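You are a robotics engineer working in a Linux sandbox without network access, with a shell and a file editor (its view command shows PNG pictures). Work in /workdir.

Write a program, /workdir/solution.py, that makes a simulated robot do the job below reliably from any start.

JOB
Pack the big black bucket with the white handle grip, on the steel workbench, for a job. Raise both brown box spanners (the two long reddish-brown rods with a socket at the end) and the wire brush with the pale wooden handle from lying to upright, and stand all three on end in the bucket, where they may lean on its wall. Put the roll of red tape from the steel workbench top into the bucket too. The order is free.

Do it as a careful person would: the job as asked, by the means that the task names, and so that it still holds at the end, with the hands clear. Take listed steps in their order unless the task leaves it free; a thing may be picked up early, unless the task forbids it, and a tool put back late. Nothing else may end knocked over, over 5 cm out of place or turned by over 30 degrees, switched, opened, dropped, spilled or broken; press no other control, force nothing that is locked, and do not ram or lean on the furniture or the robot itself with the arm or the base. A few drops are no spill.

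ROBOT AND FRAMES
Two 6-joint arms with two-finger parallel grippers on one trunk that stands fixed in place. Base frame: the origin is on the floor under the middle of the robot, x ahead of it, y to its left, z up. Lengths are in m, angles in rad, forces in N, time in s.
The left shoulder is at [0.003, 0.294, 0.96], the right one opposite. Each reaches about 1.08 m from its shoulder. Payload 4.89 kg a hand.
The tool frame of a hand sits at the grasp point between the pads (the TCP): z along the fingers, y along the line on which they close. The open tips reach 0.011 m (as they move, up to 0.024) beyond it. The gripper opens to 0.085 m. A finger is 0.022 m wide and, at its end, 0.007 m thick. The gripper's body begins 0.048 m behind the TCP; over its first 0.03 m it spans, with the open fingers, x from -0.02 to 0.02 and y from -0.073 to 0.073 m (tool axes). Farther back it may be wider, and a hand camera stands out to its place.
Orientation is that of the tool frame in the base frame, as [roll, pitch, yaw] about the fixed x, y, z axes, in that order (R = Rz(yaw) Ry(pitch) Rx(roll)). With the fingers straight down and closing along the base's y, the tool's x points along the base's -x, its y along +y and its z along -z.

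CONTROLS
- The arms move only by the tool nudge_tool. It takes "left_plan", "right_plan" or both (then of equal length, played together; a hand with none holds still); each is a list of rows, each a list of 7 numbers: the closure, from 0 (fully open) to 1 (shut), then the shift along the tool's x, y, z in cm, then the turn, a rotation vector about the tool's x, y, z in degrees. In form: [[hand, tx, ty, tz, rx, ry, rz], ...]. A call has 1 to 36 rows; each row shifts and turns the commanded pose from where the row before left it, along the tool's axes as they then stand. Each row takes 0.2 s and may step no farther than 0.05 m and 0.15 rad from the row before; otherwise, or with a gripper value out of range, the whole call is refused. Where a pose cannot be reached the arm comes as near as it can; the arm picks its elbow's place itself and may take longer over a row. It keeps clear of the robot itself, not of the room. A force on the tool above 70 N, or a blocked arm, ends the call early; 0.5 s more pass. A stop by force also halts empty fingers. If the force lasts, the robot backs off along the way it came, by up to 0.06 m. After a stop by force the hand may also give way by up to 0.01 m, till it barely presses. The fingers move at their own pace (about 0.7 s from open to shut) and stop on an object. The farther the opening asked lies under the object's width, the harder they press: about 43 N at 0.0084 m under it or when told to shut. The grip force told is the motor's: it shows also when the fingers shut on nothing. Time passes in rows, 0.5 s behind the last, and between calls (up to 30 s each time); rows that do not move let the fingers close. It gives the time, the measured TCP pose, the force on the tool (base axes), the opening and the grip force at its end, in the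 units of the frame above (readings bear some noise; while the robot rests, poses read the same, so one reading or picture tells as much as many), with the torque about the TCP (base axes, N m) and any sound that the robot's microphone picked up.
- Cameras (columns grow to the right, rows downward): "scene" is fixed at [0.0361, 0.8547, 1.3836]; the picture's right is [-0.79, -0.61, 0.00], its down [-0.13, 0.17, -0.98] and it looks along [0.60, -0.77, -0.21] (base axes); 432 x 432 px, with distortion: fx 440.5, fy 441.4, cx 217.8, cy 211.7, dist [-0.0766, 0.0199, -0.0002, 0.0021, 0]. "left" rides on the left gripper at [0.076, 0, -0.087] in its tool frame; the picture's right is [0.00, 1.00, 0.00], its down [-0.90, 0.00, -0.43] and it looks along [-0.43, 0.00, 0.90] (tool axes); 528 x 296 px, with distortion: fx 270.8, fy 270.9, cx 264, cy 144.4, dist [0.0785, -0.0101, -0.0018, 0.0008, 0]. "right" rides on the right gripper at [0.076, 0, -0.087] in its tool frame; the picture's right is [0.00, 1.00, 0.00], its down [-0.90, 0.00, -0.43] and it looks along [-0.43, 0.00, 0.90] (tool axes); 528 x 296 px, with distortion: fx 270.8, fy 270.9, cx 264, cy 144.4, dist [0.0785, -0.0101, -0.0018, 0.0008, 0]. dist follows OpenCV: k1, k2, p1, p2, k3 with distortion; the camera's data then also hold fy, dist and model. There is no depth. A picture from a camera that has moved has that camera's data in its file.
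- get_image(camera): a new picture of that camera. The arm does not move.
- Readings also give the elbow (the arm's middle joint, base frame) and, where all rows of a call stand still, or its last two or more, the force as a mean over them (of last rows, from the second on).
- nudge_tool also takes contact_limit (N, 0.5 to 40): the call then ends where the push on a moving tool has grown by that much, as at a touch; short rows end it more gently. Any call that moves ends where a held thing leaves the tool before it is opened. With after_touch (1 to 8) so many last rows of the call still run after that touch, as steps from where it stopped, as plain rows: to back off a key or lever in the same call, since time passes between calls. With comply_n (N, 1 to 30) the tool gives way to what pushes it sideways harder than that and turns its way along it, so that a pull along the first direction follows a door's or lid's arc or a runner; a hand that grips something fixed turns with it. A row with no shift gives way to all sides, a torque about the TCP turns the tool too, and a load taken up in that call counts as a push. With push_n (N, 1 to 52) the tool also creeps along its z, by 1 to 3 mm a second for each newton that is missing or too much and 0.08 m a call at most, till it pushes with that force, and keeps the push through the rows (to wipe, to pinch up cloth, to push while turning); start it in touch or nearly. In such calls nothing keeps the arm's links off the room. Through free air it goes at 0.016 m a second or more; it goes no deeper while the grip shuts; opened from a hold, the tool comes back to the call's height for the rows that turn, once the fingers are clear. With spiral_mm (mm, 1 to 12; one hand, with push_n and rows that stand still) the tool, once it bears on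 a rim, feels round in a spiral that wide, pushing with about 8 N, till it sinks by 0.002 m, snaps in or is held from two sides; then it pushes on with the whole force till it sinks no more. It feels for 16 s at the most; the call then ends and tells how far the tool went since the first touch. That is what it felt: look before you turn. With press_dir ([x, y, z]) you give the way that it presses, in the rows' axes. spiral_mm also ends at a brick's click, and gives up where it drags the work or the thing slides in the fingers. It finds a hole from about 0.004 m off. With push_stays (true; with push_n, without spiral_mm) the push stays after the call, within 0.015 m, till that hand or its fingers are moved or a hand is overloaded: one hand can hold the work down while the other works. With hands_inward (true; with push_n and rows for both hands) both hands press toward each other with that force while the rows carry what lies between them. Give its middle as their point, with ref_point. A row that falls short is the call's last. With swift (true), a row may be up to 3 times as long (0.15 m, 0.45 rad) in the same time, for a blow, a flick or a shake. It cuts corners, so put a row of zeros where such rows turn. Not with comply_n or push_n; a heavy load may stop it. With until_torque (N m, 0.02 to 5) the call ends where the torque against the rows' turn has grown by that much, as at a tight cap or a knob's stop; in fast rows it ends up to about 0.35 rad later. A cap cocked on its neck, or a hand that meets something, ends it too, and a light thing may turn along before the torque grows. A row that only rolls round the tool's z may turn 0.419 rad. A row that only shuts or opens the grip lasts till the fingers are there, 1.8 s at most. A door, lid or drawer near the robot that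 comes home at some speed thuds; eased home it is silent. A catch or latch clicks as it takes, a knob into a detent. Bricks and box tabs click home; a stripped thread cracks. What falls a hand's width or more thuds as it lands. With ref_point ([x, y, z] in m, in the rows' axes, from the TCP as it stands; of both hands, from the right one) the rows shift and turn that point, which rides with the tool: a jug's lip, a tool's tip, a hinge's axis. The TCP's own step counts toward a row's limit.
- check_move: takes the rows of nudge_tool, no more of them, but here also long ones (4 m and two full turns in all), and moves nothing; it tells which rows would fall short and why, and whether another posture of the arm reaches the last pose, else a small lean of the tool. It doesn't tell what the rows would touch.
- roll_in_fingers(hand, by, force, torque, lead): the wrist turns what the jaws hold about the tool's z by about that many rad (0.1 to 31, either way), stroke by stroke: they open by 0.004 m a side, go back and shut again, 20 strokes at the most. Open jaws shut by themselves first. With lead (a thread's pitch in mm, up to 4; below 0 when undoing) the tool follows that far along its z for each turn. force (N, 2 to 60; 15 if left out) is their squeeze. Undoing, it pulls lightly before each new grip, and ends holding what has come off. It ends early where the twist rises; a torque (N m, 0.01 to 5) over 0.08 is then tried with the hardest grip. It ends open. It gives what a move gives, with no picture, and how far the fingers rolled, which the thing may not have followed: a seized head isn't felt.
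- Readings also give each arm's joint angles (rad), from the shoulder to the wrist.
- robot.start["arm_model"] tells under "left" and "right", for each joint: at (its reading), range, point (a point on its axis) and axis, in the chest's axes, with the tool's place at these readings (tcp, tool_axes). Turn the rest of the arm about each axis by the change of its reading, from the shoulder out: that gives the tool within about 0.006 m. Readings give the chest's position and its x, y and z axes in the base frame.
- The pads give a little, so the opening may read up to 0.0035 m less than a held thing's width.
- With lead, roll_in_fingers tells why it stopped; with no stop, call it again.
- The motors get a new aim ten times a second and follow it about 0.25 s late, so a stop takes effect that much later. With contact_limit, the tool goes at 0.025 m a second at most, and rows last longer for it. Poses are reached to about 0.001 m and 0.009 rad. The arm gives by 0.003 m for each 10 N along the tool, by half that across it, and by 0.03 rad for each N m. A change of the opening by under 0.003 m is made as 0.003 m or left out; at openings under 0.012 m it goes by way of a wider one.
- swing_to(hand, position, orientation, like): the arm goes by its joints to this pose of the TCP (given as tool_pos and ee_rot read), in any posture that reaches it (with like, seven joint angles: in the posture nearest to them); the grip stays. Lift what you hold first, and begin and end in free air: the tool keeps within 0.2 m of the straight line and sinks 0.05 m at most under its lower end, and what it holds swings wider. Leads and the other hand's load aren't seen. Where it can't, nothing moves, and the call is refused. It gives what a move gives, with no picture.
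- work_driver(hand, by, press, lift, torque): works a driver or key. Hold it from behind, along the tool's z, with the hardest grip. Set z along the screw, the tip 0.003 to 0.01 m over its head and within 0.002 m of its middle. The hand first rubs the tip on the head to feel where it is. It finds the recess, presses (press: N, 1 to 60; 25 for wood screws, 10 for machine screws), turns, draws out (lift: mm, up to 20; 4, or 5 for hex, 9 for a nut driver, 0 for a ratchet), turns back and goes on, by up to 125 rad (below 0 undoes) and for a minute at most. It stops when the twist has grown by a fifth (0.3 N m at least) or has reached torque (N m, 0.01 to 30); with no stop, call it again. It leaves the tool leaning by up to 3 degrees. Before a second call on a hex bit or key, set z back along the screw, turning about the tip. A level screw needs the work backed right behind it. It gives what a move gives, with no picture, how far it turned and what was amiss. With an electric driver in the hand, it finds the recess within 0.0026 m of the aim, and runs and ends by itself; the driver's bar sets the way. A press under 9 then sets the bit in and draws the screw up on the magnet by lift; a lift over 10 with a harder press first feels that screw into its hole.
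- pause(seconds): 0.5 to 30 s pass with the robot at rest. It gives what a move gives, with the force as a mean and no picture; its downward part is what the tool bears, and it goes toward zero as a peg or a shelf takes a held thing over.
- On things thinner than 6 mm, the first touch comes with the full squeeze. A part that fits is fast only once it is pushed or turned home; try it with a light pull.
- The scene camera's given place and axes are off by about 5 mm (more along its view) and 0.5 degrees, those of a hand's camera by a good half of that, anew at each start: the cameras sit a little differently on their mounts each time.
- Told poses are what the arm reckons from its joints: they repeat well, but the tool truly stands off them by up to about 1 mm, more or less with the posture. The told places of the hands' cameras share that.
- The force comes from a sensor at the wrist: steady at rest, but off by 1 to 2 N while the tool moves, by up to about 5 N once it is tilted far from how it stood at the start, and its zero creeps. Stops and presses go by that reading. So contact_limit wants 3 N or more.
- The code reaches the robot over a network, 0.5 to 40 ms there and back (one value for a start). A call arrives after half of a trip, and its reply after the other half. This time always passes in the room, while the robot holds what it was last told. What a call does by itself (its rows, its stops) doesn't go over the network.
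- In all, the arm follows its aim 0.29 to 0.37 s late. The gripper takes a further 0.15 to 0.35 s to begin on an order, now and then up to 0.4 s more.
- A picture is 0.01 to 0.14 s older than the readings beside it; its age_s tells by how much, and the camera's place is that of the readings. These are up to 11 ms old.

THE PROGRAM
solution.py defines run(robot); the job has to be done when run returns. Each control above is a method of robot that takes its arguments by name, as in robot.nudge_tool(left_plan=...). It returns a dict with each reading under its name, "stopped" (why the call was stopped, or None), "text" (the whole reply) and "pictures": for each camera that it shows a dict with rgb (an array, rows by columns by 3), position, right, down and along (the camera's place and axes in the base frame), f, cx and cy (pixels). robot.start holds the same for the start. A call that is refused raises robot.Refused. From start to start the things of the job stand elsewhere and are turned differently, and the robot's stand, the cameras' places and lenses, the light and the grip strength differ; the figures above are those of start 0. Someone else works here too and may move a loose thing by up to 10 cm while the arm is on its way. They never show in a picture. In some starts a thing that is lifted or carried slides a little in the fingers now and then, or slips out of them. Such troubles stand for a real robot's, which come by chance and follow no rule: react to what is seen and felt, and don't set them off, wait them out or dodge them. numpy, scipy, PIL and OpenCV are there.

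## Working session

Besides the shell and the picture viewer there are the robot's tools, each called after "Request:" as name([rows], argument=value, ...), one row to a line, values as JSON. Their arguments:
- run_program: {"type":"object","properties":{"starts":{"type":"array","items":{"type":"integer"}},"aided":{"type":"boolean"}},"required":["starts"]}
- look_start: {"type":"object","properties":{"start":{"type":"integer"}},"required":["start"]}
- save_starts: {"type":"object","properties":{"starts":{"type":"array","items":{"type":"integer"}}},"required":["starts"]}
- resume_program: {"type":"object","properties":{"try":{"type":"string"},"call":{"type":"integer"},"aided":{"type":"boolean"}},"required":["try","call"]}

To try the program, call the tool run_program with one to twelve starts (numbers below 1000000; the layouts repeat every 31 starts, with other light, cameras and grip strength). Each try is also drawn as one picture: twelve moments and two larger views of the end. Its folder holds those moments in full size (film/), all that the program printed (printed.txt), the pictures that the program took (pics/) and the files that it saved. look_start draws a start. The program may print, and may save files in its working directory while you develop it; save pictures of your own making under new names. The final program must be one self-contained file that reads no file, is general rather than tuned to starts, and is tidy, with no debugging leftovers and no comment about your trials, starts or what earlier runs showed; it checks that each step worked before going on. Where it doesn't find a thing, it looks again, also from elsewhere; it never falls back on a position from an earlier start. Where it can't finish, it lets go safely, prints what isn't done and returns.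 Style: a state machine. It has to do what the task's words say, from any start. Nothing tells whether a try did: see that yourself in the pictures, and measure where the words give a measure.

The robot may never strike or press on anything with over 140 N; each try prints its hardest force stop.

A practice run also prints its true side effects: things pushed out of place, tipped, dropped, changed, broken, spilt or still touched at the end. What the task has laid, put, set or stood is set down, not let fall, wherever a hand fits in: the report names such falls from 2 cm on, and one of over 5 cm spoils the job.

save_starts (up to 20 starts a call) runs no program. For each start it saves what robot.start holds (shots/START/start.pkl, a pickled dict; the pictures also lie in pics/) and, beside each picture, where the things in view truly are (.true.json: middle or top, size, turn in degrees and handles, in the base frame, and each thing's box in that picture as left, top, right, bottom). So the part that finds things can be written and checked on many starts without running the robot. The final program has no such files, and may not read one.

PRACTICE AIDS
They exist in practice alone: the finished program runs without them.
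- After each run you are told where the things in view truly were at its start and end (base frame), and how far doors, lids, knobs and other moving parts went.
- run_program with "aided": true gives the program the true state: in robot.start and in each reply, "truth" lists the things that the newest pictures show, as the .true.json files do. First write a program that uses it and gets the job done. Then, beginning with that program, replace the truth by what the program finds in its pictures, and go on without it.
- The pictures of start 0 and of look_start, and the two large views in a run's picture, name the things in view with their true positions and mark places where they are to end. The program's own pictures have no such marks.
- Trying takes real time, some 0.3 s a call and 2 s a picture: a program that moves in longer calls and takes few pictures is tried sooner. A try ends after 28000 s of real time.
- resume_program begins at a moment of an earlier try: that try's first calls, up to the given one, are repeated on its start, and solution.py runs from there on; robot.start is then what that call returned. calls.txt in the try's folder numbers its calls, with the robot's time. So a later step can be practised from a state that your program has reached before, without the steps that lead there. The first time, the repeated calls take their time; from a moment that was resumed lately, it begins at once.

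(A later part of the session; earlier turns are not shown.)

```bash
cd /workdir; wc -l dev/core.py dev/plan.py dev/see.py dev/job.py; cat dev/core.py dev/plan.py
```

```text
  185 dev/core.py
  228 dev/plan.py
  392 dev/see.py
  480 dev/job.py
 1285 total
from collections import Counter
from dataclasses import dataclass, replace
from itertools import product

import cv2
import numpy as np
from scipy.spatial.transform import Rotation

UP = np.array([0.0, 0.0, 1.0])

# The bench and the things, in m.
BENCH = 0.85
FLOOR = BENCH + 0.004          # the bucket's inner bottom
RIM = BENCH + 0.265
CLUTTER = BENCH + 0.14         # loose things on the bench are no higher
FLOOR_RADIUS = 0.100
RIM_RADIUS = 0.126             # inside the rim
OPENING = 0.085


def flat(heading):
    """The level unit vector at a heading (degrees)."""
    a = np.radians(heading)
    return np.stack([np.cos(a), np.sin(a), np.zeros_like(a)], -1)


def heading_of(v):
    return float(np.degrees(np.arctan2(v[1], v[0])) % 360)


def pose(position, heading, tilt):
    """A tool pose: the camera's side faces the heading, and the fingers are
    tilted from straight down toward that side. The jaws always close level."""
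    return np.array([*position, heading, tilt], float)


def shifted(p, by):
    return p + np.array([*by, 0.0, 0.0])


def axes_of(poses):
    """The tool's x, y, z as columns, for one pose or many."""
    side, t = flat(poses[..., 3]), np.radians(poses[..., 4:5])
    x = np.cos(t) * side + np.sin(t) * UP
    z = np.sin(t) * side - np.cos(t) * UP
    return np.stack([x, np.cross(z, x), z], -1)


def sample(ways, step=0.04, turn=6.5):
    """Poses along a way, no farther apart than step (m) and turn (degrees)."""
    out = [ways[0]]
    for a, b in zip(ways[:-1], ways[1:]):
        d = b - a
        n = int(np.ceil(max(np.linalg.norm(d[:3]) / step, np.linalg.norm(d[3:]) / turn, 1)))
        out += [a + d * (i + 1) / n for i in range(n)]
    return np.array(out)


def segment_distance(points, a, b):
    t = np.clip((points - a) @ (b - a) / ((b - a) @ (b - a)), 0, 1)
    return np.linalg.norm(points - a - t[..., None] * (b - a), axis=-1)


def bucket_distance(points, centre):
    """How far points are from the bucket's wall, rim and handle."""
    rz = np.stack([np.linalg.norm(points[..., :2] - centre[:2], axis=-1), points[..., 2]], -1)
    wall = segment_distance(rz, np.array([FLOOR_RADIUS + 0.002, BENCH]),
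                            np.array([RIM_RADIUS + 0.002, RIM - 0.002])) - 0.002
    lip = np.linalg.norm(rz - [0.143, RIM - 0.017], axis=-1) - 0.016
    return np.minimum(wall, lip)


def hand_spheres(width):
    """Spheres (x, y, z, radius in the tool frame) that cover the hand."""
    tip = 0.024 - 0.013 * (width / OPENING) ** 2.5
    spheres = [(0, 0, -0.07, 0.028), (0.083, 0, -0.098, 0.024), (-0.04, 0, -0.102, 0.026)]
    spheres += [(0, 0, z, 0.04) for z in (-0.12, -0.15, -0.18, -0.21, -0.242, -0.262)]
    for s in (-1, 1):
        spheres += [(x, s * (width / 2 + 0.005), tip - 0.005, 0.006) for x in (-0.006, 0.006)]
        spheres += [(0, s * (width / 2 + 0.005), tip - 0.025, 0.012),
                    (0, s * (width / 2 + 0.016), tip - 0.052, 0.018),
                    (0, s * 0.054, -0.072, 0.02)]
    return np.array(spheres)


class Arm:
    """One arm: its geometry, its readings and its moves."""

    def __init__(self, robot, name):
        self.robot, self.name, self.reading = robot, name, robot.start
        model = robot.start["arm_model"][name]
        points, axes = np.array(model["point"]), np.array(model["axis"])
        self.base = points[0] + robot.start["chest position"]
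        across = (points - points[0]) @ axes[1]
        in_plane = points - across[:, None] * axes[1]
        self.upper = np.linalg.norm(in_plane[3] - in_plane[1])
        self.fore = np.linalg.norm(in_plane[4] - in_plane[3])
        self.fore_offset, self.wrist_offset = across[4], across[5]
        self.wrist_link = abs((points[6] - points[5]) @ axes[5])
        self.hand_length = (model["tcp"] - points[5]) @ np.array(model["tool_axes"][2])
        self.closure = 0.0
        self.pose = pose(self.position, heading_of(self.axes[:, 0]), 0)

    @property
    def position(self):
        return np.array(self.reading[self.name + "_tool_pos"])

    @property
    def axes(self):
        return Rotation.from_euler("xyz", self.reading[self.name + "_ee_rot"]).as_matrix()

    @property
    def width(self):
        return self.reading[self.name + "_gripper_width"]

    def body(self, poses, width):
        """Spheres that cover hand, wrist and forearm at these poses, and how far within reach each pose is."""
        frames, tcp = axes_of(poses), poses[:, :3]
        z = frames[..., 2]
        wrist = tcp - self.hand_length * z
        out = wrist - self.base
        span = np.maximum(np.linalg.norm(out[:, :2], axis=1), 0.2)
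        swing = np.degrees(np.arctan2(out[:, 1], out[:, 0]) - np.arcsin(self.wrist_offset / span))
        ahead, left = flat(swing), flat(swing + 90)
        link = np.cross(z, left)
        bend = np.linalg.norm(link, axis=1, keepdims=True)
        link /= np.maximum(bend, 1e-6)
        corner = wrist - self.wrist_link * link
        end = corner + (self.fore_offset - self.wrist_offset) * left
        r, h = ((end - self.base) * ahead).sum(1), end[:, 2] - self.base[2]
        reach = np.hypot(r, h)
        cosine = (self.upper ** 2 + reach ** 2 - self.fore ** 2) / (2 * self.upper * reach)
        lift = (np.arctan2(h, r) + np.arccos(np.clip(cosine, -1, 1)))[:, None]
        elbow = self.base + self.fore_offset * left + self.upper * (np.cos(lift) * ahead + np.sin(lift) * UP)
        roll = np.arctan2((frames[..., 1] * link).sum(1), -(frames[..., 0] * link).sum(1))
        slack = np.min([self.upper + self.fore - 0.01 - reach, reach - 0.3,
                        0.1 * (2.85 - np.abs(roll)), 0.1 * (bend[:, 0] - 0.3)], 0)
        hand = hand_spheres(width)
        links = [wrist + (corner - wrist) * t for t in (0.33, 0.67, 1)]
        links += [corner + (end - corner) * t for t in np.linspace(0.2, 1.16, 6)]
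        links += [end + (elbow - end) * t for t in np.linspace(0.06, 1, 14)]
        centres = np.concatenate([tcp[:, None] + hand[:, :3] @ frames.transpose(0, 2, 1), np.stack(links, 1)], 1)
        return centres, np.r_[hand[:, 3], np.full(len(links), 0.041)], slack

    def within_reach(self, p):
        """The pose, drawn in toward the arm's base as far as is needed to reach it with ease."""
        inward = 0.01 * flat(heading_of(self.base - p[:3]))
        options = np.array([shifted(p, steps * inward) for steps in range(30)])
        return options[np.argmax(self.body(options, 0)[2] > 0.008)]

    def play(self, rows, **options):
        """Run rows, in as many calls as they need; returns why they were stopped, if so."""
        for i in range(0, len(rows), 36):
            plan = [[float(v) for v in row] for row in rows[i:i + 36]]
            self.reading = self.robot.nudge_tool(**{self.name + "_plan": plan}, **options)
            if self.reading["stopped"]:
                return self.reading["stopped"]
        return None

    def move(self, *ways, step=0.04, turn=6.5, **options):
        """Follow the ways; returns whether the last one was reached."""
        poses = sample([self.pose, *ways], step, turn)[1:]
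        position, frame, rows = self.position, self.axes, []
        for p, goal in zip(poses, axes_of(poses)):
            spin = Rotation.from_matrix(frame.T @ goal).as_rotvec(degrees=True)
            rows.append([self.closure, *(100 * frame.T @ (p[:3] - position)), *spin])
            position, frame = p[:3], goal
        self.stopped = self.play(rows, **options)
        x = self.axes[:, 0]
        heading = heading_of(np.cross(self.axes[:, 1], -UP))
        heading += 360 * round((poses[np.argmin(np.linalg.norm(poses[:, :3] - self.position, axis=1))][3] - heading) / 360)
        self.pose = pose(self.position, heading, np.degrees(np.arctan2(x[2], x @ flat(heading))))
        miss = self.pose - ways[-1]
        return not self.stopped and np.linalg.norm(miss[:3]) < 0.006 and np.abs(miss[3:]).max() < 3

    def rest(self):
        self.play([[self.closure, 0, 0, 0, 0, 0, 0]])

    def open_to(self, width):
        self.closure = float(np.clip(1 - width / OPENING, 0, 1))
        self.rest()

    def look(self):
        picture = self.robot.get_image(camera=self.name)["pictures"][self.name]
        return View(picture, self.position, self.axes, self.width)


@dataclass(frozen=True)
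class Shape:
    """A thing as it may lie on the bench, in m. Along a rod, places count from its middle toward its foot."""

    kind: str
    length: float
    outline: tuple      # places and half-widths, seen from above
    face: float         # the height of what is seen of it
    level: float        # the height of the part that is gripped
    rise: float         # of the TCP over that part
    openings: tuple     # to come with: the usual one, and one for tight places
    widths: tuple       # the least and the largest opening that holds it
    to_carry: tuple = (0.0,)    # places to grip it, the best first
    to_raise: float = 0.0
    tilt: float = 0.0           # the best one of the fingers to carry it, in degrees
    lean: float = 0.0           # in the bucket, in degrees

    @property
    def radius(self):
        return max(self.outline[1])


TAPE = Shape("tape", 0.0, ((0.0,), (0.029,)), 0.017, 0.0095, 0.0155, (0.08, 0.074), (0.05, 0.064))
SPANNER = Shape("spanner", 0.31, ((-0.112, -0.108, 0.108, 0.112), (0.015, 0.0089, 0.0089, 0.015)),
                0.016, 0.015, 0.014, (0.044, 0.032), (0.012, 0.036), (0.0, -0.02, 0.02, -0.04, 0.04), -0.025, 20, 14)
BRUSH = Shape("brush", 0.266, ((-0.13, -0.015, 0.01), (0.012, 0.0097, 0.015)),
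              0.037, 0.033, 0.008, (0.05, 0.034), (0.009, 0.036), (-0.028, -0.05, 0.03, -0.07), -0.05, 20, 17)
BRUSH_ON_BACK = replace(BRUSH, face=0.013, level=0.007, rise=0.0205, to_raise=-0.04, tilt=5)
BRUSH_ON_SIDE = replace(BRUSH, outline=((0.0, 0.012), (0.007, 0.03)), face=0.024, level=0.015, rise=0.014,
                        openings=(0.044, 0.03), to_carry=(-0.028, -0.05, -0.07))
ROD_TILT = 40       # of the fingers toward a rod's foot when it is taken up to be raised
TAPE_TILT = -14


class Thing:
    """A thing on the bench: its middle and, if it is a rod, the heading of its foot."""

    def __init__(self, shape, centre, heading=0.0, score=1.0, template=None):
        self.shape, self.kind, self.heading, self.score, self.template = shape, shape.kind, heading % 360, score, template
        self.centre = np.array([centre[0], centre[1], BENCH + shape.level])

    def at(self, centre, heading):
        return Thing(self.shape, centre, heading, self.score, self.template)

    def line(self):
        return self.centre + np.linspace(-0.5, 0.5, 15)[:, None] * self.shape.length * flat(self.heading)

    def distance(self, points):
        """From its outline, seen from above."""
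        offset = (points - self.centre) * [1, 1, 0]
        if self.kind == "tape":
            return np.linalg.norm(offset, axis=-1) - self.shape.radius
        along, across = offset @ flat(self.heading), offset @ flat(self.heading + 90)
        beyond = np.abs(along) - self.shape.length / 2
        beside = np.abs(across) - np.interp(along, *self.shape.outline)
        return np.where(beyond > 0, np.hypot(beyond, np.maximum(beside, 0)), beside)

    def __str__(self):
        return "%s at (%.2f, %.2f)" % (self.kind, *self.centre[:2])


class Grasp:
    """How a hand takes a thing, and how the thing then lies in the tool frame.

    back: the camera faces away from the thing's heading. place: where the fingers are, along the thing."""

    def __init__(self, arm, thing, back, tilt, place, opening):
        self.arm, self.thing, self.shape = arm, thing, thing.shape
        self.back, self.place, self.opening = back, place, opening
        spot = thing.centre + place * flat(thing.heading) + self.shape.rise * UP
        self.pose = pose(spot, (thing.heading + back) % 360, tilt)
        self.centre = (thing.centre - spot) @ axes_of(self.pose)
        self.slant = tilt       # of a rod, from the tool's x toward its z
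        self.near = shifted(self.pose, 0.05 * UP)
        self.lifted = shifted(self.pose, 0.085 * UP)
        self.over = shifted(self.pose, 0.19 * UP)
        self.room = -1.0

    def of(self, thing, room):
        """The same grasp of the thing where it lies now."""
        return Grasp(self.arm, thing, self.back, self.pose[4], self.place, self.opening).choose_approach(room)

    def laying(self, thing, room):
        """The grasp that lays the thing there: as level as the arm can hold it, the way it sits in the hand now."""
        for tilt in np.linspace(self.slant, self.pose[4], 4):
            target = Grasp(self.arm, thing, self.back, tilt, self.place, self.opening)
            if target.choose_approach(room).room > 0.012 or tilt == self.pose[4]:
                return target

    @property
    def forward(self):
        return np.array([np.cos(np.radians(self.slant)), 0, np.sin(np.radians(self.slant))])

    def ends(self):
        """The end on the camera's side, then the other one."""
        return self.centre + np.outer([0.5, -0.5], self.forward) * self.shape.length

    def spheres(self, poses):
        return poses[:, None, :3] + np.linspace(*self.ends(), 14) @ axes_of(poses).transpose(0, 2, 1)

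    def fingers(self):
        """Points on the outer sides of the open fingers, at their tips and at their roots."""
        points = [(x, s * (self.opening / 2 + y), z) for s in (-1, 1) for x in (-0.011, 0.011)
                  for y, z in ((0.001, 0.02), (0.007, 0.02), (0.009, -0.005))]
        return self.pose[:3] + np.array(points) @ axes_of(self.pose).T

    def choose_approach(self, room):
        """Come from above, or at a slant where that leaves more room."""
        inward, back = flat(heading_of(self.arm.base - self.pose[:3])), -axes_of(self.pose)[:, 2]
        away = flat(heading_of(self.pose[:3] - room.bucket))
        for side in (0 * UP, 0.04 * inward, 0.08 * inward, 0.04 * away, 0.2 * (back - back[2] * UP)):
            over = shifted(self.pose, side + 0.19 * UP)
            gap = min(room.clearance(self.arm, [over, self.near, self.pose], self.opening),
                      room.clearance(self.arm, [over, self.near], 0, self) + 0.005)
            if min(gap, 0.04) > min(self.room, 0.04) + 0.003:
                self.room, self.over = gap, over
            if gap > 0.04:
                break
        return self


class Room:
    """What the arms keep clear of: the bucket and what stands in it."""

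    def __init__(self, bucket):
        self.bucket = bucket
        self.standing = []      # the rods' feet and tops, from the bucket's middle
        self.tape = None        # the tape's middle, likewise

    def gaps(self, arm, poses, width, held=None, aloft=False):
        """The room at each pose. One near the end of the arm's reach has little, one beyond it none.

        aloft: on a quick way, which stays over the clutter and gives the load and the standing rods a wide berth."""
        centres, radii, slack = arm.body(poses, width)
        berth = 0.035 if aloft else 0.0
        room = bucket_distance(centres, self.bucket)
        if held:
            load = held.spheres(poses)
            centres = np.concatenate([centres, load], 1)
            radii = np.r_[radii, np.full(load.shape[1], held.shape.radius)]
            room = np.concatenate([room, bucket_distance(load, self.bucket) - berth], 1)
        for foot, top in self.standing:
            room = np.minimum(room, segment_distance(centres, self.bucket + foot, self.bucket + top) - 0.014 - berth)
        if aloft:
            room = np.minimum(room, centres[..., 2] - CLUTTER)
        return np.minimum((room - radii).min(1), 0.01 + 4 * slack)

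    def clearance(self, arm, ways, width, held=None, aloft=False):
        """The least room along a way."""
        return float(self.gaps(arm, sample(ways, 0.02, 4), width, held, aloft).min())

    def route(self, arm, start, goal, held=None):
        """Waypoints through free air, over whatever lies on the bench, or None.

        Two waypoints are drawn at random again and again, each time around the best ones so far."""
        def cost(vias):
            ends = np.broadcast_to(np.array([start, goal]), vias.shape)
            corners = np.concatenate([ends[:, :1], vias, ends[:, 1:]], 1)
            legs = np.diff(corners, axis=1)
            poses = (corners[:, :-1, None] + legs[:, :, None] * np.linspace(0.04, 0.96, 12)[:, None]).reshape(-1, 5)
            tight = np.maximum(0.05 - self.gaps(arm, poses, arm.width, held, aloft=True), 0) / 0.02
            if held:
                tight += np.maximum(self.bucket[0] - 0.05 - poses[:, 0], 0) / 0.06
            length = np.linalg.norm(legs * [1, 1, 1, 0.002, 0.003], axis=-1)
            return ((1 + (tight ** 3).reshape(*length.shape, -1).mean(-1)) * (length + 0.03)).sum(1)

        if self.clearance(arm, [start, goal], arm.width, held, aloft=True) > 0.04:
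            return [goal]
        needed = min(self.gaps(arm, np.array([start, goal]), arm.width, held, aloft=True).min() - 0.005, 0.015)
        random = np.random.default_rng(0)
        for boldness in (1, 1.5, 2):
            best = start + np.array([[0.3], [0.7]]) * (goal - start)
            spread = boldness * np.array([0.06, 0.08, 0.07, 30, 20])
            for _ in range(9):
                vias = best + spread * random.normal(size=(70, 2, 5))
                vias[0] = best
                vias = vias[np.argsort(cost(vias))[:10]]
                best, spread = vias[0], 0.5 * spread + 0.4 * vias.std(0)
            if self.clearance(arm, [start, *best, goal], arm.width, held, aloft=True) > needed:
                return [*best, goal]
        return None

    def grasps(self, arm, thing, packing):
        """The grasps that this arm can make. packing: ones that serve to put the thing in the bucket."""
        shape = thing.shape
        if thing.kind == "tape":
            options = [(h, t, 0.0) for h in range(30, 331, 15) for t in ((TAPE_TILT,) if packing else (0, 15, -15, 28, -28))]
        elif packing:
            options = [(0, ROD_TILT, shape.to_raise)] + [(180, ROD_TILT, -shape.to_raise)] * (thing.kind == "spanner")
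        else:
            options = [(back, t, place) for back in (0, 180) for t in (5, 20, 35) for place in shape.to_carry]
        grasps = [Grasp(arm, thing, *option, shape.openings[0]).choose_approach(self) for option in options]
        return [grasp for grasp in grasps if grasp.room > 0.012]

    def tape_way(self, grasp):
        """Poses that put the tape's low edge on the bucket's bottom with the most room, and that room."""
        options = []
        for tilt, heading, dx, dy in product((19, 20.5, 22), (145, 153, 161), (-0.034, -0.03, -0.026), (-0.021, -0.017, -0.013)):
            slope = np.radians(tilt - grasp.slant)
            level = FLOOR + TAPE.radius * np.sin(slope) + TAPE.level * np.cos(slope)
            end = pose(self.bucket + [dx, dy, level], heading, tilt)
            end = shifted(end, -axes_of(end) @ grasp.centre)
            ways = [pose(self.bucket + [-0.04, -0.02, RIM + 0.08], heading, tilt), shifted(end, 0.1 * UP), end]
            options.append((ways, self.clearance(grasp.arm, ways, 0.07)))
        return max(options, key=lambda option: option[1])

    def rod_way(self, grasp, side, lean):
        """Poses that bring a rod in over the rim and stand it leaning toward the wall
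        on this side (a heading), and the room that they leave."""
        def at(foot, angle, heading=side + 180):
            p = pose(foot, heading, grasp.slant - 90 + angle)
            return shifted(p, -axes_of(p) @ grasp.ends()[0])

        base = self.bucket + (FLOOR + 0.004) * UP
        out = RIM_RADIUS - 0.019 - (RIM - FLOOR) * np.tan(np.radians(lean))
        spot = base + out * flat(side)
        inside = [at(base + (out - 0.03) * flat(side) + 0.13 * UP, lean - 6),
                  at(spot + 0.06 * UP - 0.004 * flat(side), lean - 3), at(spot, lean)]
        entries = [at(self.bucket + [-0.03, 0, RIM + 0.07], 4, 180 + share * side) for share in (1, 0.6, 0.3)]
        rooms = [min(self.clearance(grasp.arm, [entry, *inside[:2]], 0.025, grasp), 0.02) for entry in entries]
        room = min(max(rooms), self.clearance(grasp.arm, inside[1:], grasp.opening))
        if self.tape is not None:
            room = min(room, np.linalg.norm((spot - self.bucket - self.tape)[:2]) - 0.038)
        for foot, _ in self.standing:
            room = min(room, np.linalg.norm((spot - self.bucket - foot)[:2]) - 0.028)
        return [entries[np.argmax(rooms)], *inside], room
```

```bash
cd /workdir; cat dev/see.py
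```

```text
def ramp(values, low, high):
    return np.clip((values - low) / (high - low), 0, 1)


def grid(xs, ys, z):
    return np.stack(np.meshgrid(xs, ys, [z], indexing="ij"), -1)[:, :, 0]


class View:
    """A hand camera's picture, in which points of the room can be looked up."""

    def __init__(self, picture, position, axes, width):
        self.picture, self.position, self.axes = picture, position, axes
        self.rgb = np.asarray(picture["rgb"], np.float32)
        self.free = np.ones(self.rgb.shape[:2], np.float32)
        tip = 0.026 - 0.013 * (width / OPENING) ** 2.5
        for side in (-1, 1):
            pad = [(x, side * (width / 2 + y), z) for x in (-0.013, 0.013) for y in (-0.003, 0.014) for z in (tip, -0.04)]
            link = [(x, side * y, z) for x in (-0.02, 0.02) for y in (width / 2 - 0.004, width / 2 + 0.04) for z in (tip - 0.04, -0.06)]
            for box in (pad, link):
                corners = self.project(position + np.array(box) @ axes.T)[0]
                cv2.fillConvexPoly(self.free, cv2.convexHull(corners.astype(np.int32)), 0)

    def project(self, points):
        p = self.picture
        d = points - p["position"]
        depth = np.maximum(d @ p["along"], 1e-3)
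        x, y = d @ p["right"] / depth, d @ p["down"] / depth
        r2 = np.minimum(x * x + y * y, 3)
        k1, k2, p1, p2, k3 = p.get("dist", np.zeros(5))
        scale = 1 + r2 * (k1 + r2 * (k2 + r2 * k3))
        u = p["cx"] + p["f"] * (x * scale + 2 * p1 * x * y + p2 * (r2 + 2 * x * x))
        v = p["cy"] + p.get("fy", p["f"]) * (y * scale + p1 * (r2 + 2 * y * y) + 2 * p2 * x * y)
        return np.clip(np.stack([u, v], -1), -5000, 5000).astype(np.float32), depth > 0.01

    def colours(self, points):
        """The logarithm of the colour at a 2-D array of points, and where it is seen."""
        pixels, ahead = self.project(points)
        rgb = cv2.remap(self.rgb, pixels, None, cv2.INTER_LINEAR, borderMode=cv2.BORDER_REPLICATE)
        return np.log(rgb + 6), ahead & (cv2.remap(self.free, pixels, None, cv2.INTER_LINEAR) > 0.99)

    def bench_colour(self, strip):
        """The usual colour at these points of the bench."""
        colour, seen = self.colours(strip[None])
        colour = colour[seen] if seen.sum() > 50 else np.log(self.rgb + 6).reshape(-1, 3)
        grey = colour[:, 1:2]
        return np.median(colour - grey, 0) + np.median(grey)


def evidence(colour, seen):
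    """How much the colours of a plan, taken against the bench's, look like each material.

    The bench shines, so lightness counts against what lies close around."""
    r, g, b = np.moveaxis(colour.astype(np.float32), -1, 0)
    red, warm, yellow = r - g, r - b, g - b
    plain = ramp(yellow, 0.55, 0.4)
    levels = (128 + 200 * np.clip(g, -0.2, 0.2) * seen).astype(np.uint8)
    light = g - (cv2.medianBlur(levels, 81).astype(np.float32) - 128) / 200
    wood = ramp(light, 0.2, 0.38) * ramp(warm, 0.0, 0.1) * ramp(red, 0.32, 0.22) * plain
    rough = [cv2.GaussianBlur(np.abs(slope), (0, 0), 1.5) for slope in np.gradient(g)]
    return dict(tape=ramp(red, 0.27, 0.48),
                shaft=ramp(red, 0.1, 0.24),
                brown=ramp(warm, 0.12, 0.26) * plain,
                wood=wood,
                wire=np.maximum(ramp(np.minimum(*rough), 0.035, 0.075), ramp(light, 0.08, 0.18) - wood))


def patch(material, weight, along, across, sides=(-1, 1)):
    """Template points that fill bands beside a rod's axis."""
    u = np.linspace(*along, max(3, int(abs(along[1] - along[0]) / 0.008)))
    v = np.linspace(*across, 4)
    return material, weight, np.array([(a, s * b) for a in u for b in v for s in sides])


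def ring(material, weight, inner, outer):
    points = [r * flat(a)[:2] for r in np.linspace(inner, outer, 5) for a in np.arange(0.0, 360, 10)]
    return material, weight, np.array(points)


def both_ends(material, weight, along, across):
    return [patch(material, weight / 2, (s * along[0], s * along[1]), across) for s in (-1, 1)]


# Where the materials of a thing are (+) and are not (-), for each way that it may lie.
BRUSH_ENDS = [*both_ends("wood", 0.25, (0.117, 0.131), (0.001, 0.006)),
              *both_ends("wood", -0.35, (0.135, 0.154), (0.001, 0.007))]
TEMPLATES = [
    (TAPE, [ring("tape", 1, 0.018, 0.029), ring("tape", -0.5, 0.004, 0.015), ring("tape", -0.6, 0.031, 0.041)]),
    (SPANNER, [patch("shaft", 0.6, (-0.106, 0.106), (0.001, 0.009)),
               patch("shaft", -0.4, (-0.106, 0.106), (0.012, 0.022)),
               *both_ends("brown", -0.3, (0.07, 0.106), (0.0115, 0.015)),
               *both_ends("brown", 0.15, (0.114, 0.154), (0.002, 0.009)),
               *both_ends("brown", 0.25, (0.114, 0.154), (0.0105, 0.0135)),
               *both_ends("brown", -0.25, (0.158, 0.172), (0.002, 0.012)),
               *both_ends("brown", -0.15, (0.114, 0.154), (0.018, 0.027))]),
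    (BRUSH, [patch("wood", 0.3, (-0.115, -0.006), (0.002, 0.009)),
             patch("wood", -0.45, (-0.125, -0.006), (0.012, 0.022)),
             patch("wood", 0.2, (0.006, 0.115), (0.002, 0.008)),
             patch("wire", -0.3, (0.02, 0.115), (0.001, 0.006)),
             patch("wood", 0.25, (0.006, 0.115), (0.0095, 0.014)),
             patch("wood", -0.45, (0.006, 0.125), (0.0165, 0.028)), *BRUSH_ENDS]),
    (BRUSH_ON_BACK, [patch("wood", 0.45, (-0.128, 0.008), (0.002, 0.009)),
                     patch("wood", -0.45, (-0.125, -0.006), (0.012, 0.022)),
                     patch("wood", 0.1, (-0.131, -0.117), (0.001, 0.006)),
                     patch("wood", -0.2, (-0.154, -0.135), (0.001, 0.007)),
                     patch("wire", -0.2, (-0.1, 0.002), (0.001, 0.004)),
                     patch("wire", 0.35, (0.018, 0.12), (0.001, 0.009)),
                     patch("wood", 0.1, (0.006, 0.115), (0.0115, 0.014)),
                     patch("wood", -0.3, (0.006, 0.125), (0.02, 0.03))]),
    *[(BRUSH_ON_SIDE, [patch("wood", 0.5, (-0.115, 0.115), (0.001, 0.0055)),
                       patch("wood", -0.4, (-0.125, -0.006), (0.0085, 0.015)),
                       patch("wood", -0.3, (0.006, 0.125), (0.009, 0.018), (-side,)),
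                       patch("wire", 0.25, (0.018, 0.12), (0.011, 0.028), (side,)),
                       patch("wood", -0.15, (0.018, 0.12), (0.009, 0.015), (side,)), *BRUSH_ENDS]) for side in (-1, 1)],
]
PLAIN = 0.56        # the score from which a fit leaves no doubt


class Plan:
    """Views laid together on a level plane over a piece of the bench."""

    CELL = 0.0015

    def __init__(self, views, low, high, height, strip):
        self.low = np.array(low[:2])
        points = grid(np.arange(low[0], high[0], self.CELL), np.arange(low[1], high[1], self.CELL), BENCH + height)
        self.maps, total = {}, 1e-6
        for view in views:
            colour, seen = view.colours(points)
            rays = view.picture["position"] - points
            weight = seen * (rays[..., 2] / np.linalg.norm(rays, axis=-1)) ** 8
            total = total + weight
            for name, value in evidence(colour - view.bench_colour(strip), seen).items():
                self.maps[name] = self.maps.get(name, 0) + weight * value
        self.maps = {name: (value / total).astype(np.float32) for name, value in self.maps.items()}
        self.maps["hidden"] = (total < 1e-5).astype(np.float32)

    def read(self, name, places, offsets):
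        """A map's values at offsets (along, across) from places (x, y, heading)."""
        c, s = np.cos(np.radians(places[:, 2:])), np.sin(np.radians(places[:, 2:]))
        x = places[:, 0:1] + c * offsets[:, 0] - s * offsets[:, 1] - self.low[0]
        y = places[:, 1:2] + s * offsets[:, 0] + c * offsets[:, 1] - self.low[1]
        return np.vstack([cv2.remap(self.maps[name], (y[i:i + 20000] / self.CELL).astype(np.float32),
                                    (x[i:i + 20000] / self.CELL).astype(np.float32), cv2.INTER_LINEAR)
                          for i in range(0, len(places), 20000)])

    def score(self, parts, places, every=1):
        return sum(weight * self.read(name, places, points[::every]).mean(1) for name, weight, points in parts)

    def polish(self, parts, place, along=True):
        """The best fit near a place, and its score. What is out of sight counts as if it fitted well."""
        hidden = [("hidden", 0.8 * weight, points) for _, weight, points in parts if weight > 0]
        steps = np.array(list(product((-2, -1, 0, 1, 2) if along else (0,), (-1, 0, 1), (-1, 0, 1))), float)
        for size in (0.004, 0.004, 0.003, 0.002, 0.002, 0.001, 0.001, 0.0005):
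            places = place + size * np.c_[steps[:, :2] @ flat(place[2] + np.array([0, 90]))[:, :2], 400 * steps[:, 2]]
            place = places[(self.score(parts + hidden, places) - 0.5 * size * np.abs(steps).sum(1)).argmax()]
        seen = 1 - self.score(hidden, place[None])[0] / 0.8
        return place, float(self.score(parts, place[None])[0] / max(seen, 0.6 if along else 0.2))


def matches(shape, parts, views, low, high, strip, least):
    """Up to three fits of one template with their middles between two corners."""
    margin = shape.length / 2 + 0.045
    plan = Plan(views, np.array(low[:2]) - margin, np.array(high[:2]) + margin, shape.face, strip)
    size = 41 if shape is TAPE else 7
    cells = np.argwhere(cv2.blur(plan.maps[parts[0][0]], (size, size))[::4, ::4] > 0.3)
    spots = plan.low + 4 * plan.CELL * cells
    spots = spots[((spots > low[:2]) & (spots < high[:2])).all(1)]
    headings = np.arange(0.0, {"tape": 1, "spanner": 180, "brush": 360}[shape.kind], 4)
    places = np.array([(*spot, heading) for spot in spots for heading in headings])
    scores = plan.score(parts, places, every=3) if len(places) else np.zeros(1)
    found = []
    while scores.max() > 0.7 * least and len(found) < 3:
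        place, score = plan.polish(parts, places[scores.argmax()])
        reach = flat(place[2])[:2] * (shape.length * 0.85 + 0.01)
        turned = np.abs((places[:, 2] - place[2] + 90) % 180 - 90)
        scores[scores.argmax()] = 0
        scores[(segment_distance(places[:, :2], place[:2] - reach, place[:2] + reach) < 0.02) & (turned < 14)] = 0
        if score > least:
            found.append(Thing(shape, place, 0.0 if shape is TAPE else place[2] % 360, score, parts))
    return found


def find(kind, views, low, high, strip, least=0.45):
    """The things of this kind that the views show, whole or in part, between two corners; best first."""
    found = [thing for shape, parts in TEMPLATES if shape.kind == kind
             for thing in matches(shape, parts, views, low, high, strip, least)]
    kept = []
    for thing in sorted(found, key=lambda t: -t.score):
        if all((other.distance(thing.line()) < 0.002).mean() < 0.4 for other in kept):
            kept.append(thing)
    return kept


def find_again(thing, view, strip, close):
    """The thing as the view shows it, or None if it no longer lies about where it was.

    A close view shows too little of a rod to tell its place lengthwise."""
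    plan = Plan([view], thing.centre - 0.22, thing.centre + 0.22, thing.shape.face, strip)
    start = np.array([*thing.centre[:2], thing.heading])
    place, score = plan.polish(thing.template, start, along=not close or thing.shape is TAPE)
    again = Thing(thing.shape, place, 0.0 if thing.shape is TAPE else place[2], score, thing.template)
    return again if score > 0.38 and np.linalg.norm(again.centre - thing.centre) < (0.012 if close else 0.025) else None


def sit_in_hand(view, grasp):
    """A held rod's middle and slant in the tool frame, and how well they fit.

    The rod runs up the middle of the picture, and its width in each row tells how far off it is there."""
    def peaks(image, noise):
        slope = np.abs(np.gradient(np.atleast_3d(cv2.GaussianBlur(image, (0, 0), sigmaX=0.6, sigmaY=2.0)), axis=1)).max(-1)
        return (slope / (cv2.dilate(slope, np.ones((1, 9))) + noise)) ** 2

    def edges_at(columns, halves):
        """An edge with more of the shaft beyond it is only a gleam."""
        v = np.broadcast_to(rows, halves.shape).astype(np.float32)
        return sum(weight * cv2.remap(image, (columns + s * (halves + beyond)).astype(np.float32), v, cv2.INTER_LINEAR)
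                   for s in (-1, 1) for image, beyond, weight in ((edges, 0, 0.5), (shaft, 3.5, -0.4)))

    rgb, picture, shape = view.rgb, view.picture, grasp.shape
    hue = (rgb[..., 0] - rgb[..., 1 if shape is SPANNER else 2]) / (rgb.mean(-1) + 25)
    edges, shaft = peaks(rgb, 4) + peaks(hue, 0.03), ramp(cv2.blur(hue, (3, 5)), 0.22, 0.34) * (shape is SPANNER)
    camera = (picture["position"] - view.position) @ view.axes
    ahead, down = picture["along"] @ view.axes, picture["down"] @ view.axes
    rays = ahead + np.linspace(-0.5, 0.5, 56)[:, None] * down
    column, rows = view.project(picture["position"] + rays @ view.axes.T)[0].T
    scale = view.project(picture["position"] + (rays + [0, 0.1, 0]) @ view.axes.T)[0][:, 0] - column

    halves = np.repeat(np.arange(10, 42, 0.5)[:, None], len(rows), 1)
    lines = [column + np.linspace(near * 0.7 + skew, near, len(rows)) for near in np.arange(-12, 12.1) for skew in np.arange(-6, 6.1)]
    column = max(lines, key=lambda line: cv2.blur(edges_at(line, halves), (7, 1)).max(0).sum())

    turns, sinks, slides = np.array(list(product(np.arange(-60, 61.0), np.arange(-0.008, 0.0161, 0.002), np.arange(-0.024, 0.0241, 0.006)))).T
    slants = grasp.pose[4] + turns
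    forward = np.stack([np.cos(np.radians(slants)), 0 * slants, np.sin(np.radians(slants))], -1)
    normal = np.cross(forward, [0, 1, 0])
    sign = -1 if grasp.back else 1
    centres = (shape.rise + sinks)[:, None] * normal + (slides - sign * grasp.place)[:, None] * forward
    lift = {BRUSH: 0.004, BRUSH_ON_BACK: 0.004}.get(shape, 0.0)
    depth = (((centres - camera) * normal).sum(1) - lift)[:, None] / np.maximum(normal @ rays.T, 0.05)
    along = sign * (((camera - centres) * forward).sum(1)[:, None] + depth * (forward @ rays.T))
    half = 0.975 * np.interp(along, *shape.outline) * scale / 0.1 / np.maximum(depth, 0.02)
    fit = (edges_at(column, half) * (np.abs(along) < shape.length / 2)).mean(1)
    best = (fit - 6 * np.abs(sinks) - 1.0 * np.abs(slides) - 0.001 * np.abs(turns)).argmax()
    return centres[best], slants[best] + 1.5, float(fit[best])


def find_bucket(view, around, reach):
    """The middle of the bucket's rim near a place, and how plain the rim is there.

    The rim is the first edge met going out from the smooth inside: its inner edge on the
    camera's side and its outer edge on the far side."""
    cell = 0.0015
    span = np.arange(-reach - 0.16, reach + 0.16, cell)
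    colour, seen = view.colours(grid(around[0] + span, around[1] + span, RIM - 0.002))
    seen = cv2.erode(seen.astype(np.uint8), np.ones((7, 7))).astype(np.float32)
    colour = cv2.GaussianBlur(np.log(np.exp(colour) + 15), (0, 0), 1.0)
    slope_x, slope_y = (g * seen[..., None] for g in np.gradient(colour, axis=(0, 1)))
    light = colour.mean(-1)
    dark = ramp(light, np.percentile(light, 60), np.percentile(light, 60) - 0.6) * seen
    rays = flat(np.arange(0.0, 360, 3))[:, :2]

    def at(image, offsets, radius):
        cells = ((offsets[:, None] + radius[..., None] * rays - span[0]) / cell).astype(np.float32)
        return cv2.remap(image.astype(np.float32), cells[..., 1], cells[..., 0], cv2.INTER_LINEAR)

    def edge(offsets, radius):
        outward = at(slope_x, offsets, radius) * rays[:, :1] + at(slope_y, offsets, radius) * rays[:, 1:]
        return np.tanh(np.abs(outward).max(-1) / 0.09)

    def score(offsets, scale):
        to_camera = view.picture["position"][:2] - around[:2] - offsets
        near = ramp(to_camera @ rays.T, 0.0, 0.08)
        radius = scale * (0.137 - 0.006 * near)
        within = np.maximum(edge(offsets, radius - 0.0055), edge(offsets, radius - 0.01))
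        inside = at(dark, offsets, 0.4 * radius) + at(dark, offsets, 0.8 * radius)
        return (edge(offsets, radius) - 0.6 * within - 0.3 * edge(offsets, 0.8 * radius) + 0.1 * inside).mean(1)

    best = (0.0, np.zeros(2))
    for size, step, scales in ((reach, 0.004, (1,)), (0.01, 0.0007, (0.98, 0.99, 1, 1.01, 1.02))):
        steps = np.arange(-size, size + 1e-6, step)
        offsets = best[1] + grid(steps, steps, 0)[..., :2].reshape(-1, 2)
        scores = np.max([score(offsets, scale) for scale in scales], 0)
        best = (float(scores.max()), offsets[scores.argmax()])
    return np.array([*(around[:2] + best[1]), 0.0]), best[0]


class Contents:
    """Finds things in the bucket, one after the other, as narrow warm or light patches in views from above."""

    def __init__(self, views, bucket):
        def narrow(image):
            levels = np.clip(128 + 50 * (image - np.median(image)), 0, 255).astype(np.uint8)
            return (levels - cv2.medianBlur(levels, 51).astype(np.float32)) / 50

        self.views, self.bucket, self.maps = views, bucket, []
        for view in views:
            r, g, b = np.moveaxis(np.log(cv2.GaussianBlur(view.rgb, (0, 0), 1.2) + 10), -1, 0)
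            warm, light = ramp(narrow(r - b), 0.08, 0.24), ramp(narrow(g), 0.2, 0.55)
            self.maps.append(2 * np.dstack([np.maximum(warm, ramp(light, 0.5, 1)), light]) - 1)

    def read(self, points, kind):
        """For each view: from -1 to 1 whether such a thing shows at the points."""
        for view, image in zip(self.views, self.maps):
            pixels, image = view.project(self.bucket + points)[0], image[..., int(kind == "brush")].copy()
            yield np.vstack([cv2.remap(image, pixels[i:i + 20000], None, cv2.INTER_LINEAR) for i in range(0, len(pixels), 20000)])

    def claim(self, points, radius):
        """What has been explained speaks neither for nor against another thing."""
        for view, image in zip(self.views, self.maps):
            for point in self.bucket + points:
                size = radius * view.picture["f"] / np.linalg.norm(point - view.picture["position"])
                cv2.circle(image, tuple(int(round(v)) for v in view.project(point)[0]), int(size + 3), (0, 0), -1)

    @staticmethod
    def disc(radius, step, z):
        points = grid(np.arange(-radius, radius, step), np.arange(-radius, radius, step), z).reshape(-1, 3)
        return points[np.linalg.norm(points[:, :2], axis=1) < radius]

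    def tape(self):
        """The tape's middle, and the score of that fit."""
        spots, circle = self.disc(0.078, 0.003, FLOOR + TAPE.face), flat(np.arange(0.0, 360, 15))
        scores = sum(weight * values.mean(1) / len(self.views) for radius, weight in ((0.023, 0.5), (0.008, -0.25), (0.04, -0.25))
                     for values in self.read(spots[:, None] + radius * circle, "tape"))
        self.claim(spots[[scores.argmax()]], TAPE.radius)
        return spots[scores.argmax()], float(scores.max())

    def rod(self, shape):
        """The foot and top of the rod that explains the most, and how well its top shows. The depths are dim and count for less."""
        shares = np.linspace(0.02, 0.97, 14)

        def lines(ends):
            feet, out = ends[:, :2], ends[:, 2:] - ends[:, :2]
            rise = np.sqrt(np.maximum(shape.length ** 2 - (out ** 2).sum(1), 0))
            points = np.c_[feet, np.full(len(feet), FLOOR)][:, None] + shares[:, None] * np.c_[out, rise][:, None]
            wall = np.interp(points[..., 2], [FLOOR, RIM, RIM + 0.01], [FLOOR_RADIUS - 0.005, RIM_RADIUS, 1])
            return points[(np.linalg.norm(points[..., :2], axis=-1) < wall).all(1)]

        def rate(points):
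            gain = 0
            for view, values in zip(self.views, self.read(points + 0.006 * flat(137.0 * np.arange(len(shares))), shape.kind)):
                spans = np.linalg.norm(np.diff(view.project(self.bucket + points[:, [0, -1]])[0], axis=1), axis=-1)[:, 0] + 30
                gain = gain + spans * np.maximum(values, -shares).mean(1)
            return gain

        feet, tops = self.disc(0.092, 0.011, 0)[:, :2], self.disc(0.145, 0.009, 0)[:, :2]
        points = lines(np.c_[np.repeat(feet, len(tops), 0), np.tile(tops, (len(feet), 1))])
        for step in (0.004, 0.002):
            line = points[rate(points).argmax()]
            points = lines(line[[0, -1], :2].ravel() + step * np.array(list(product((-2, -1, 0, 1, 2), repeat=4))))
        line = points[rate(points).argmax()]
        top = line[-4:, None] + (0.005 if shape is BRUSH else 0.009) * flat(np.arange(0.0, 360, 45))
        score = np.mean([np.maximum(values, 0).mean() for values in self.read(top, shape.kind)])
        self.claim(np.linspace(line[0], line[-1], 30), 0.02)
        return (line[0], line[0] + (line[-1] - line[0]) / shares[-1]), float(score)


class Clutter:
    """How far each spot of the bench is from anything that does not look like bare bench."""

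    CELL = 0.003

    def __init__(self, views, low, high, strip):
        self.low = np.array(low[:2])
        self.points = grid(np.arange(low[0], high[0], self.CELL), np.arange(low[1], high[1], self.CELL), BENCH)
        self.bare, self.shade = np.zeros((2, *self.points.shape[:2]), bool)
        steepest = np.zeros(self.points.shape[:2])
        for view in views:
            colour, seen = view.colours(self.points)
            colour = cv2.GaussianBlur(colour - view.bench_colour(strip), (0, 0), 1.0)
            slope = np.hypot(*np.gradient(colour, axis=(0, 1))).max(-1)
            grey, light = np.ptp(colour, axis=-1) < 0.25, colour[..., 1]
            rays = view.picture["position"] - self.points
            steep = cv2.erode(seen.astype(np.uint8), np.ones((7, 7))) * rays[..., 2] / np.linalg.norm(rays, axis=-1)
            self.bare = np.where(steep > steepest, grey & (slope < 0.085) & (np.abs(light) < 0.6), self.bare)
            self.shade = np.where(steep > steepest, grey & (light < 0.1) & (light > -1.0), self.shade)
            steepest = np.maximum(steep, steepest)
        self.bare |= self.points[..., 0] < strip[:, 0].min()

    def apart_from(self, things):
        """A function that tells the free distance at points, as if these things and their shadows were not there."""
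        bare = self.bare.copy()
        for thing in things:
            bare |= thing.distance(self.points) < np.where(self.shade, 0.055, 0.022)
        free = cv2.distanceTransform(np.pad(bare, 1).astype(np.uint8), cv2.DIST_L2, 3) * self.CELL

        def distance(points):
            cells = np.clip(np.round((points[..., :2] - self.low) / self.CELL).astype(int) + 1, 0, np.array(free.shape) - 1)
            return free[cells[..., 0], cells[..., 1]]
        return distance
```

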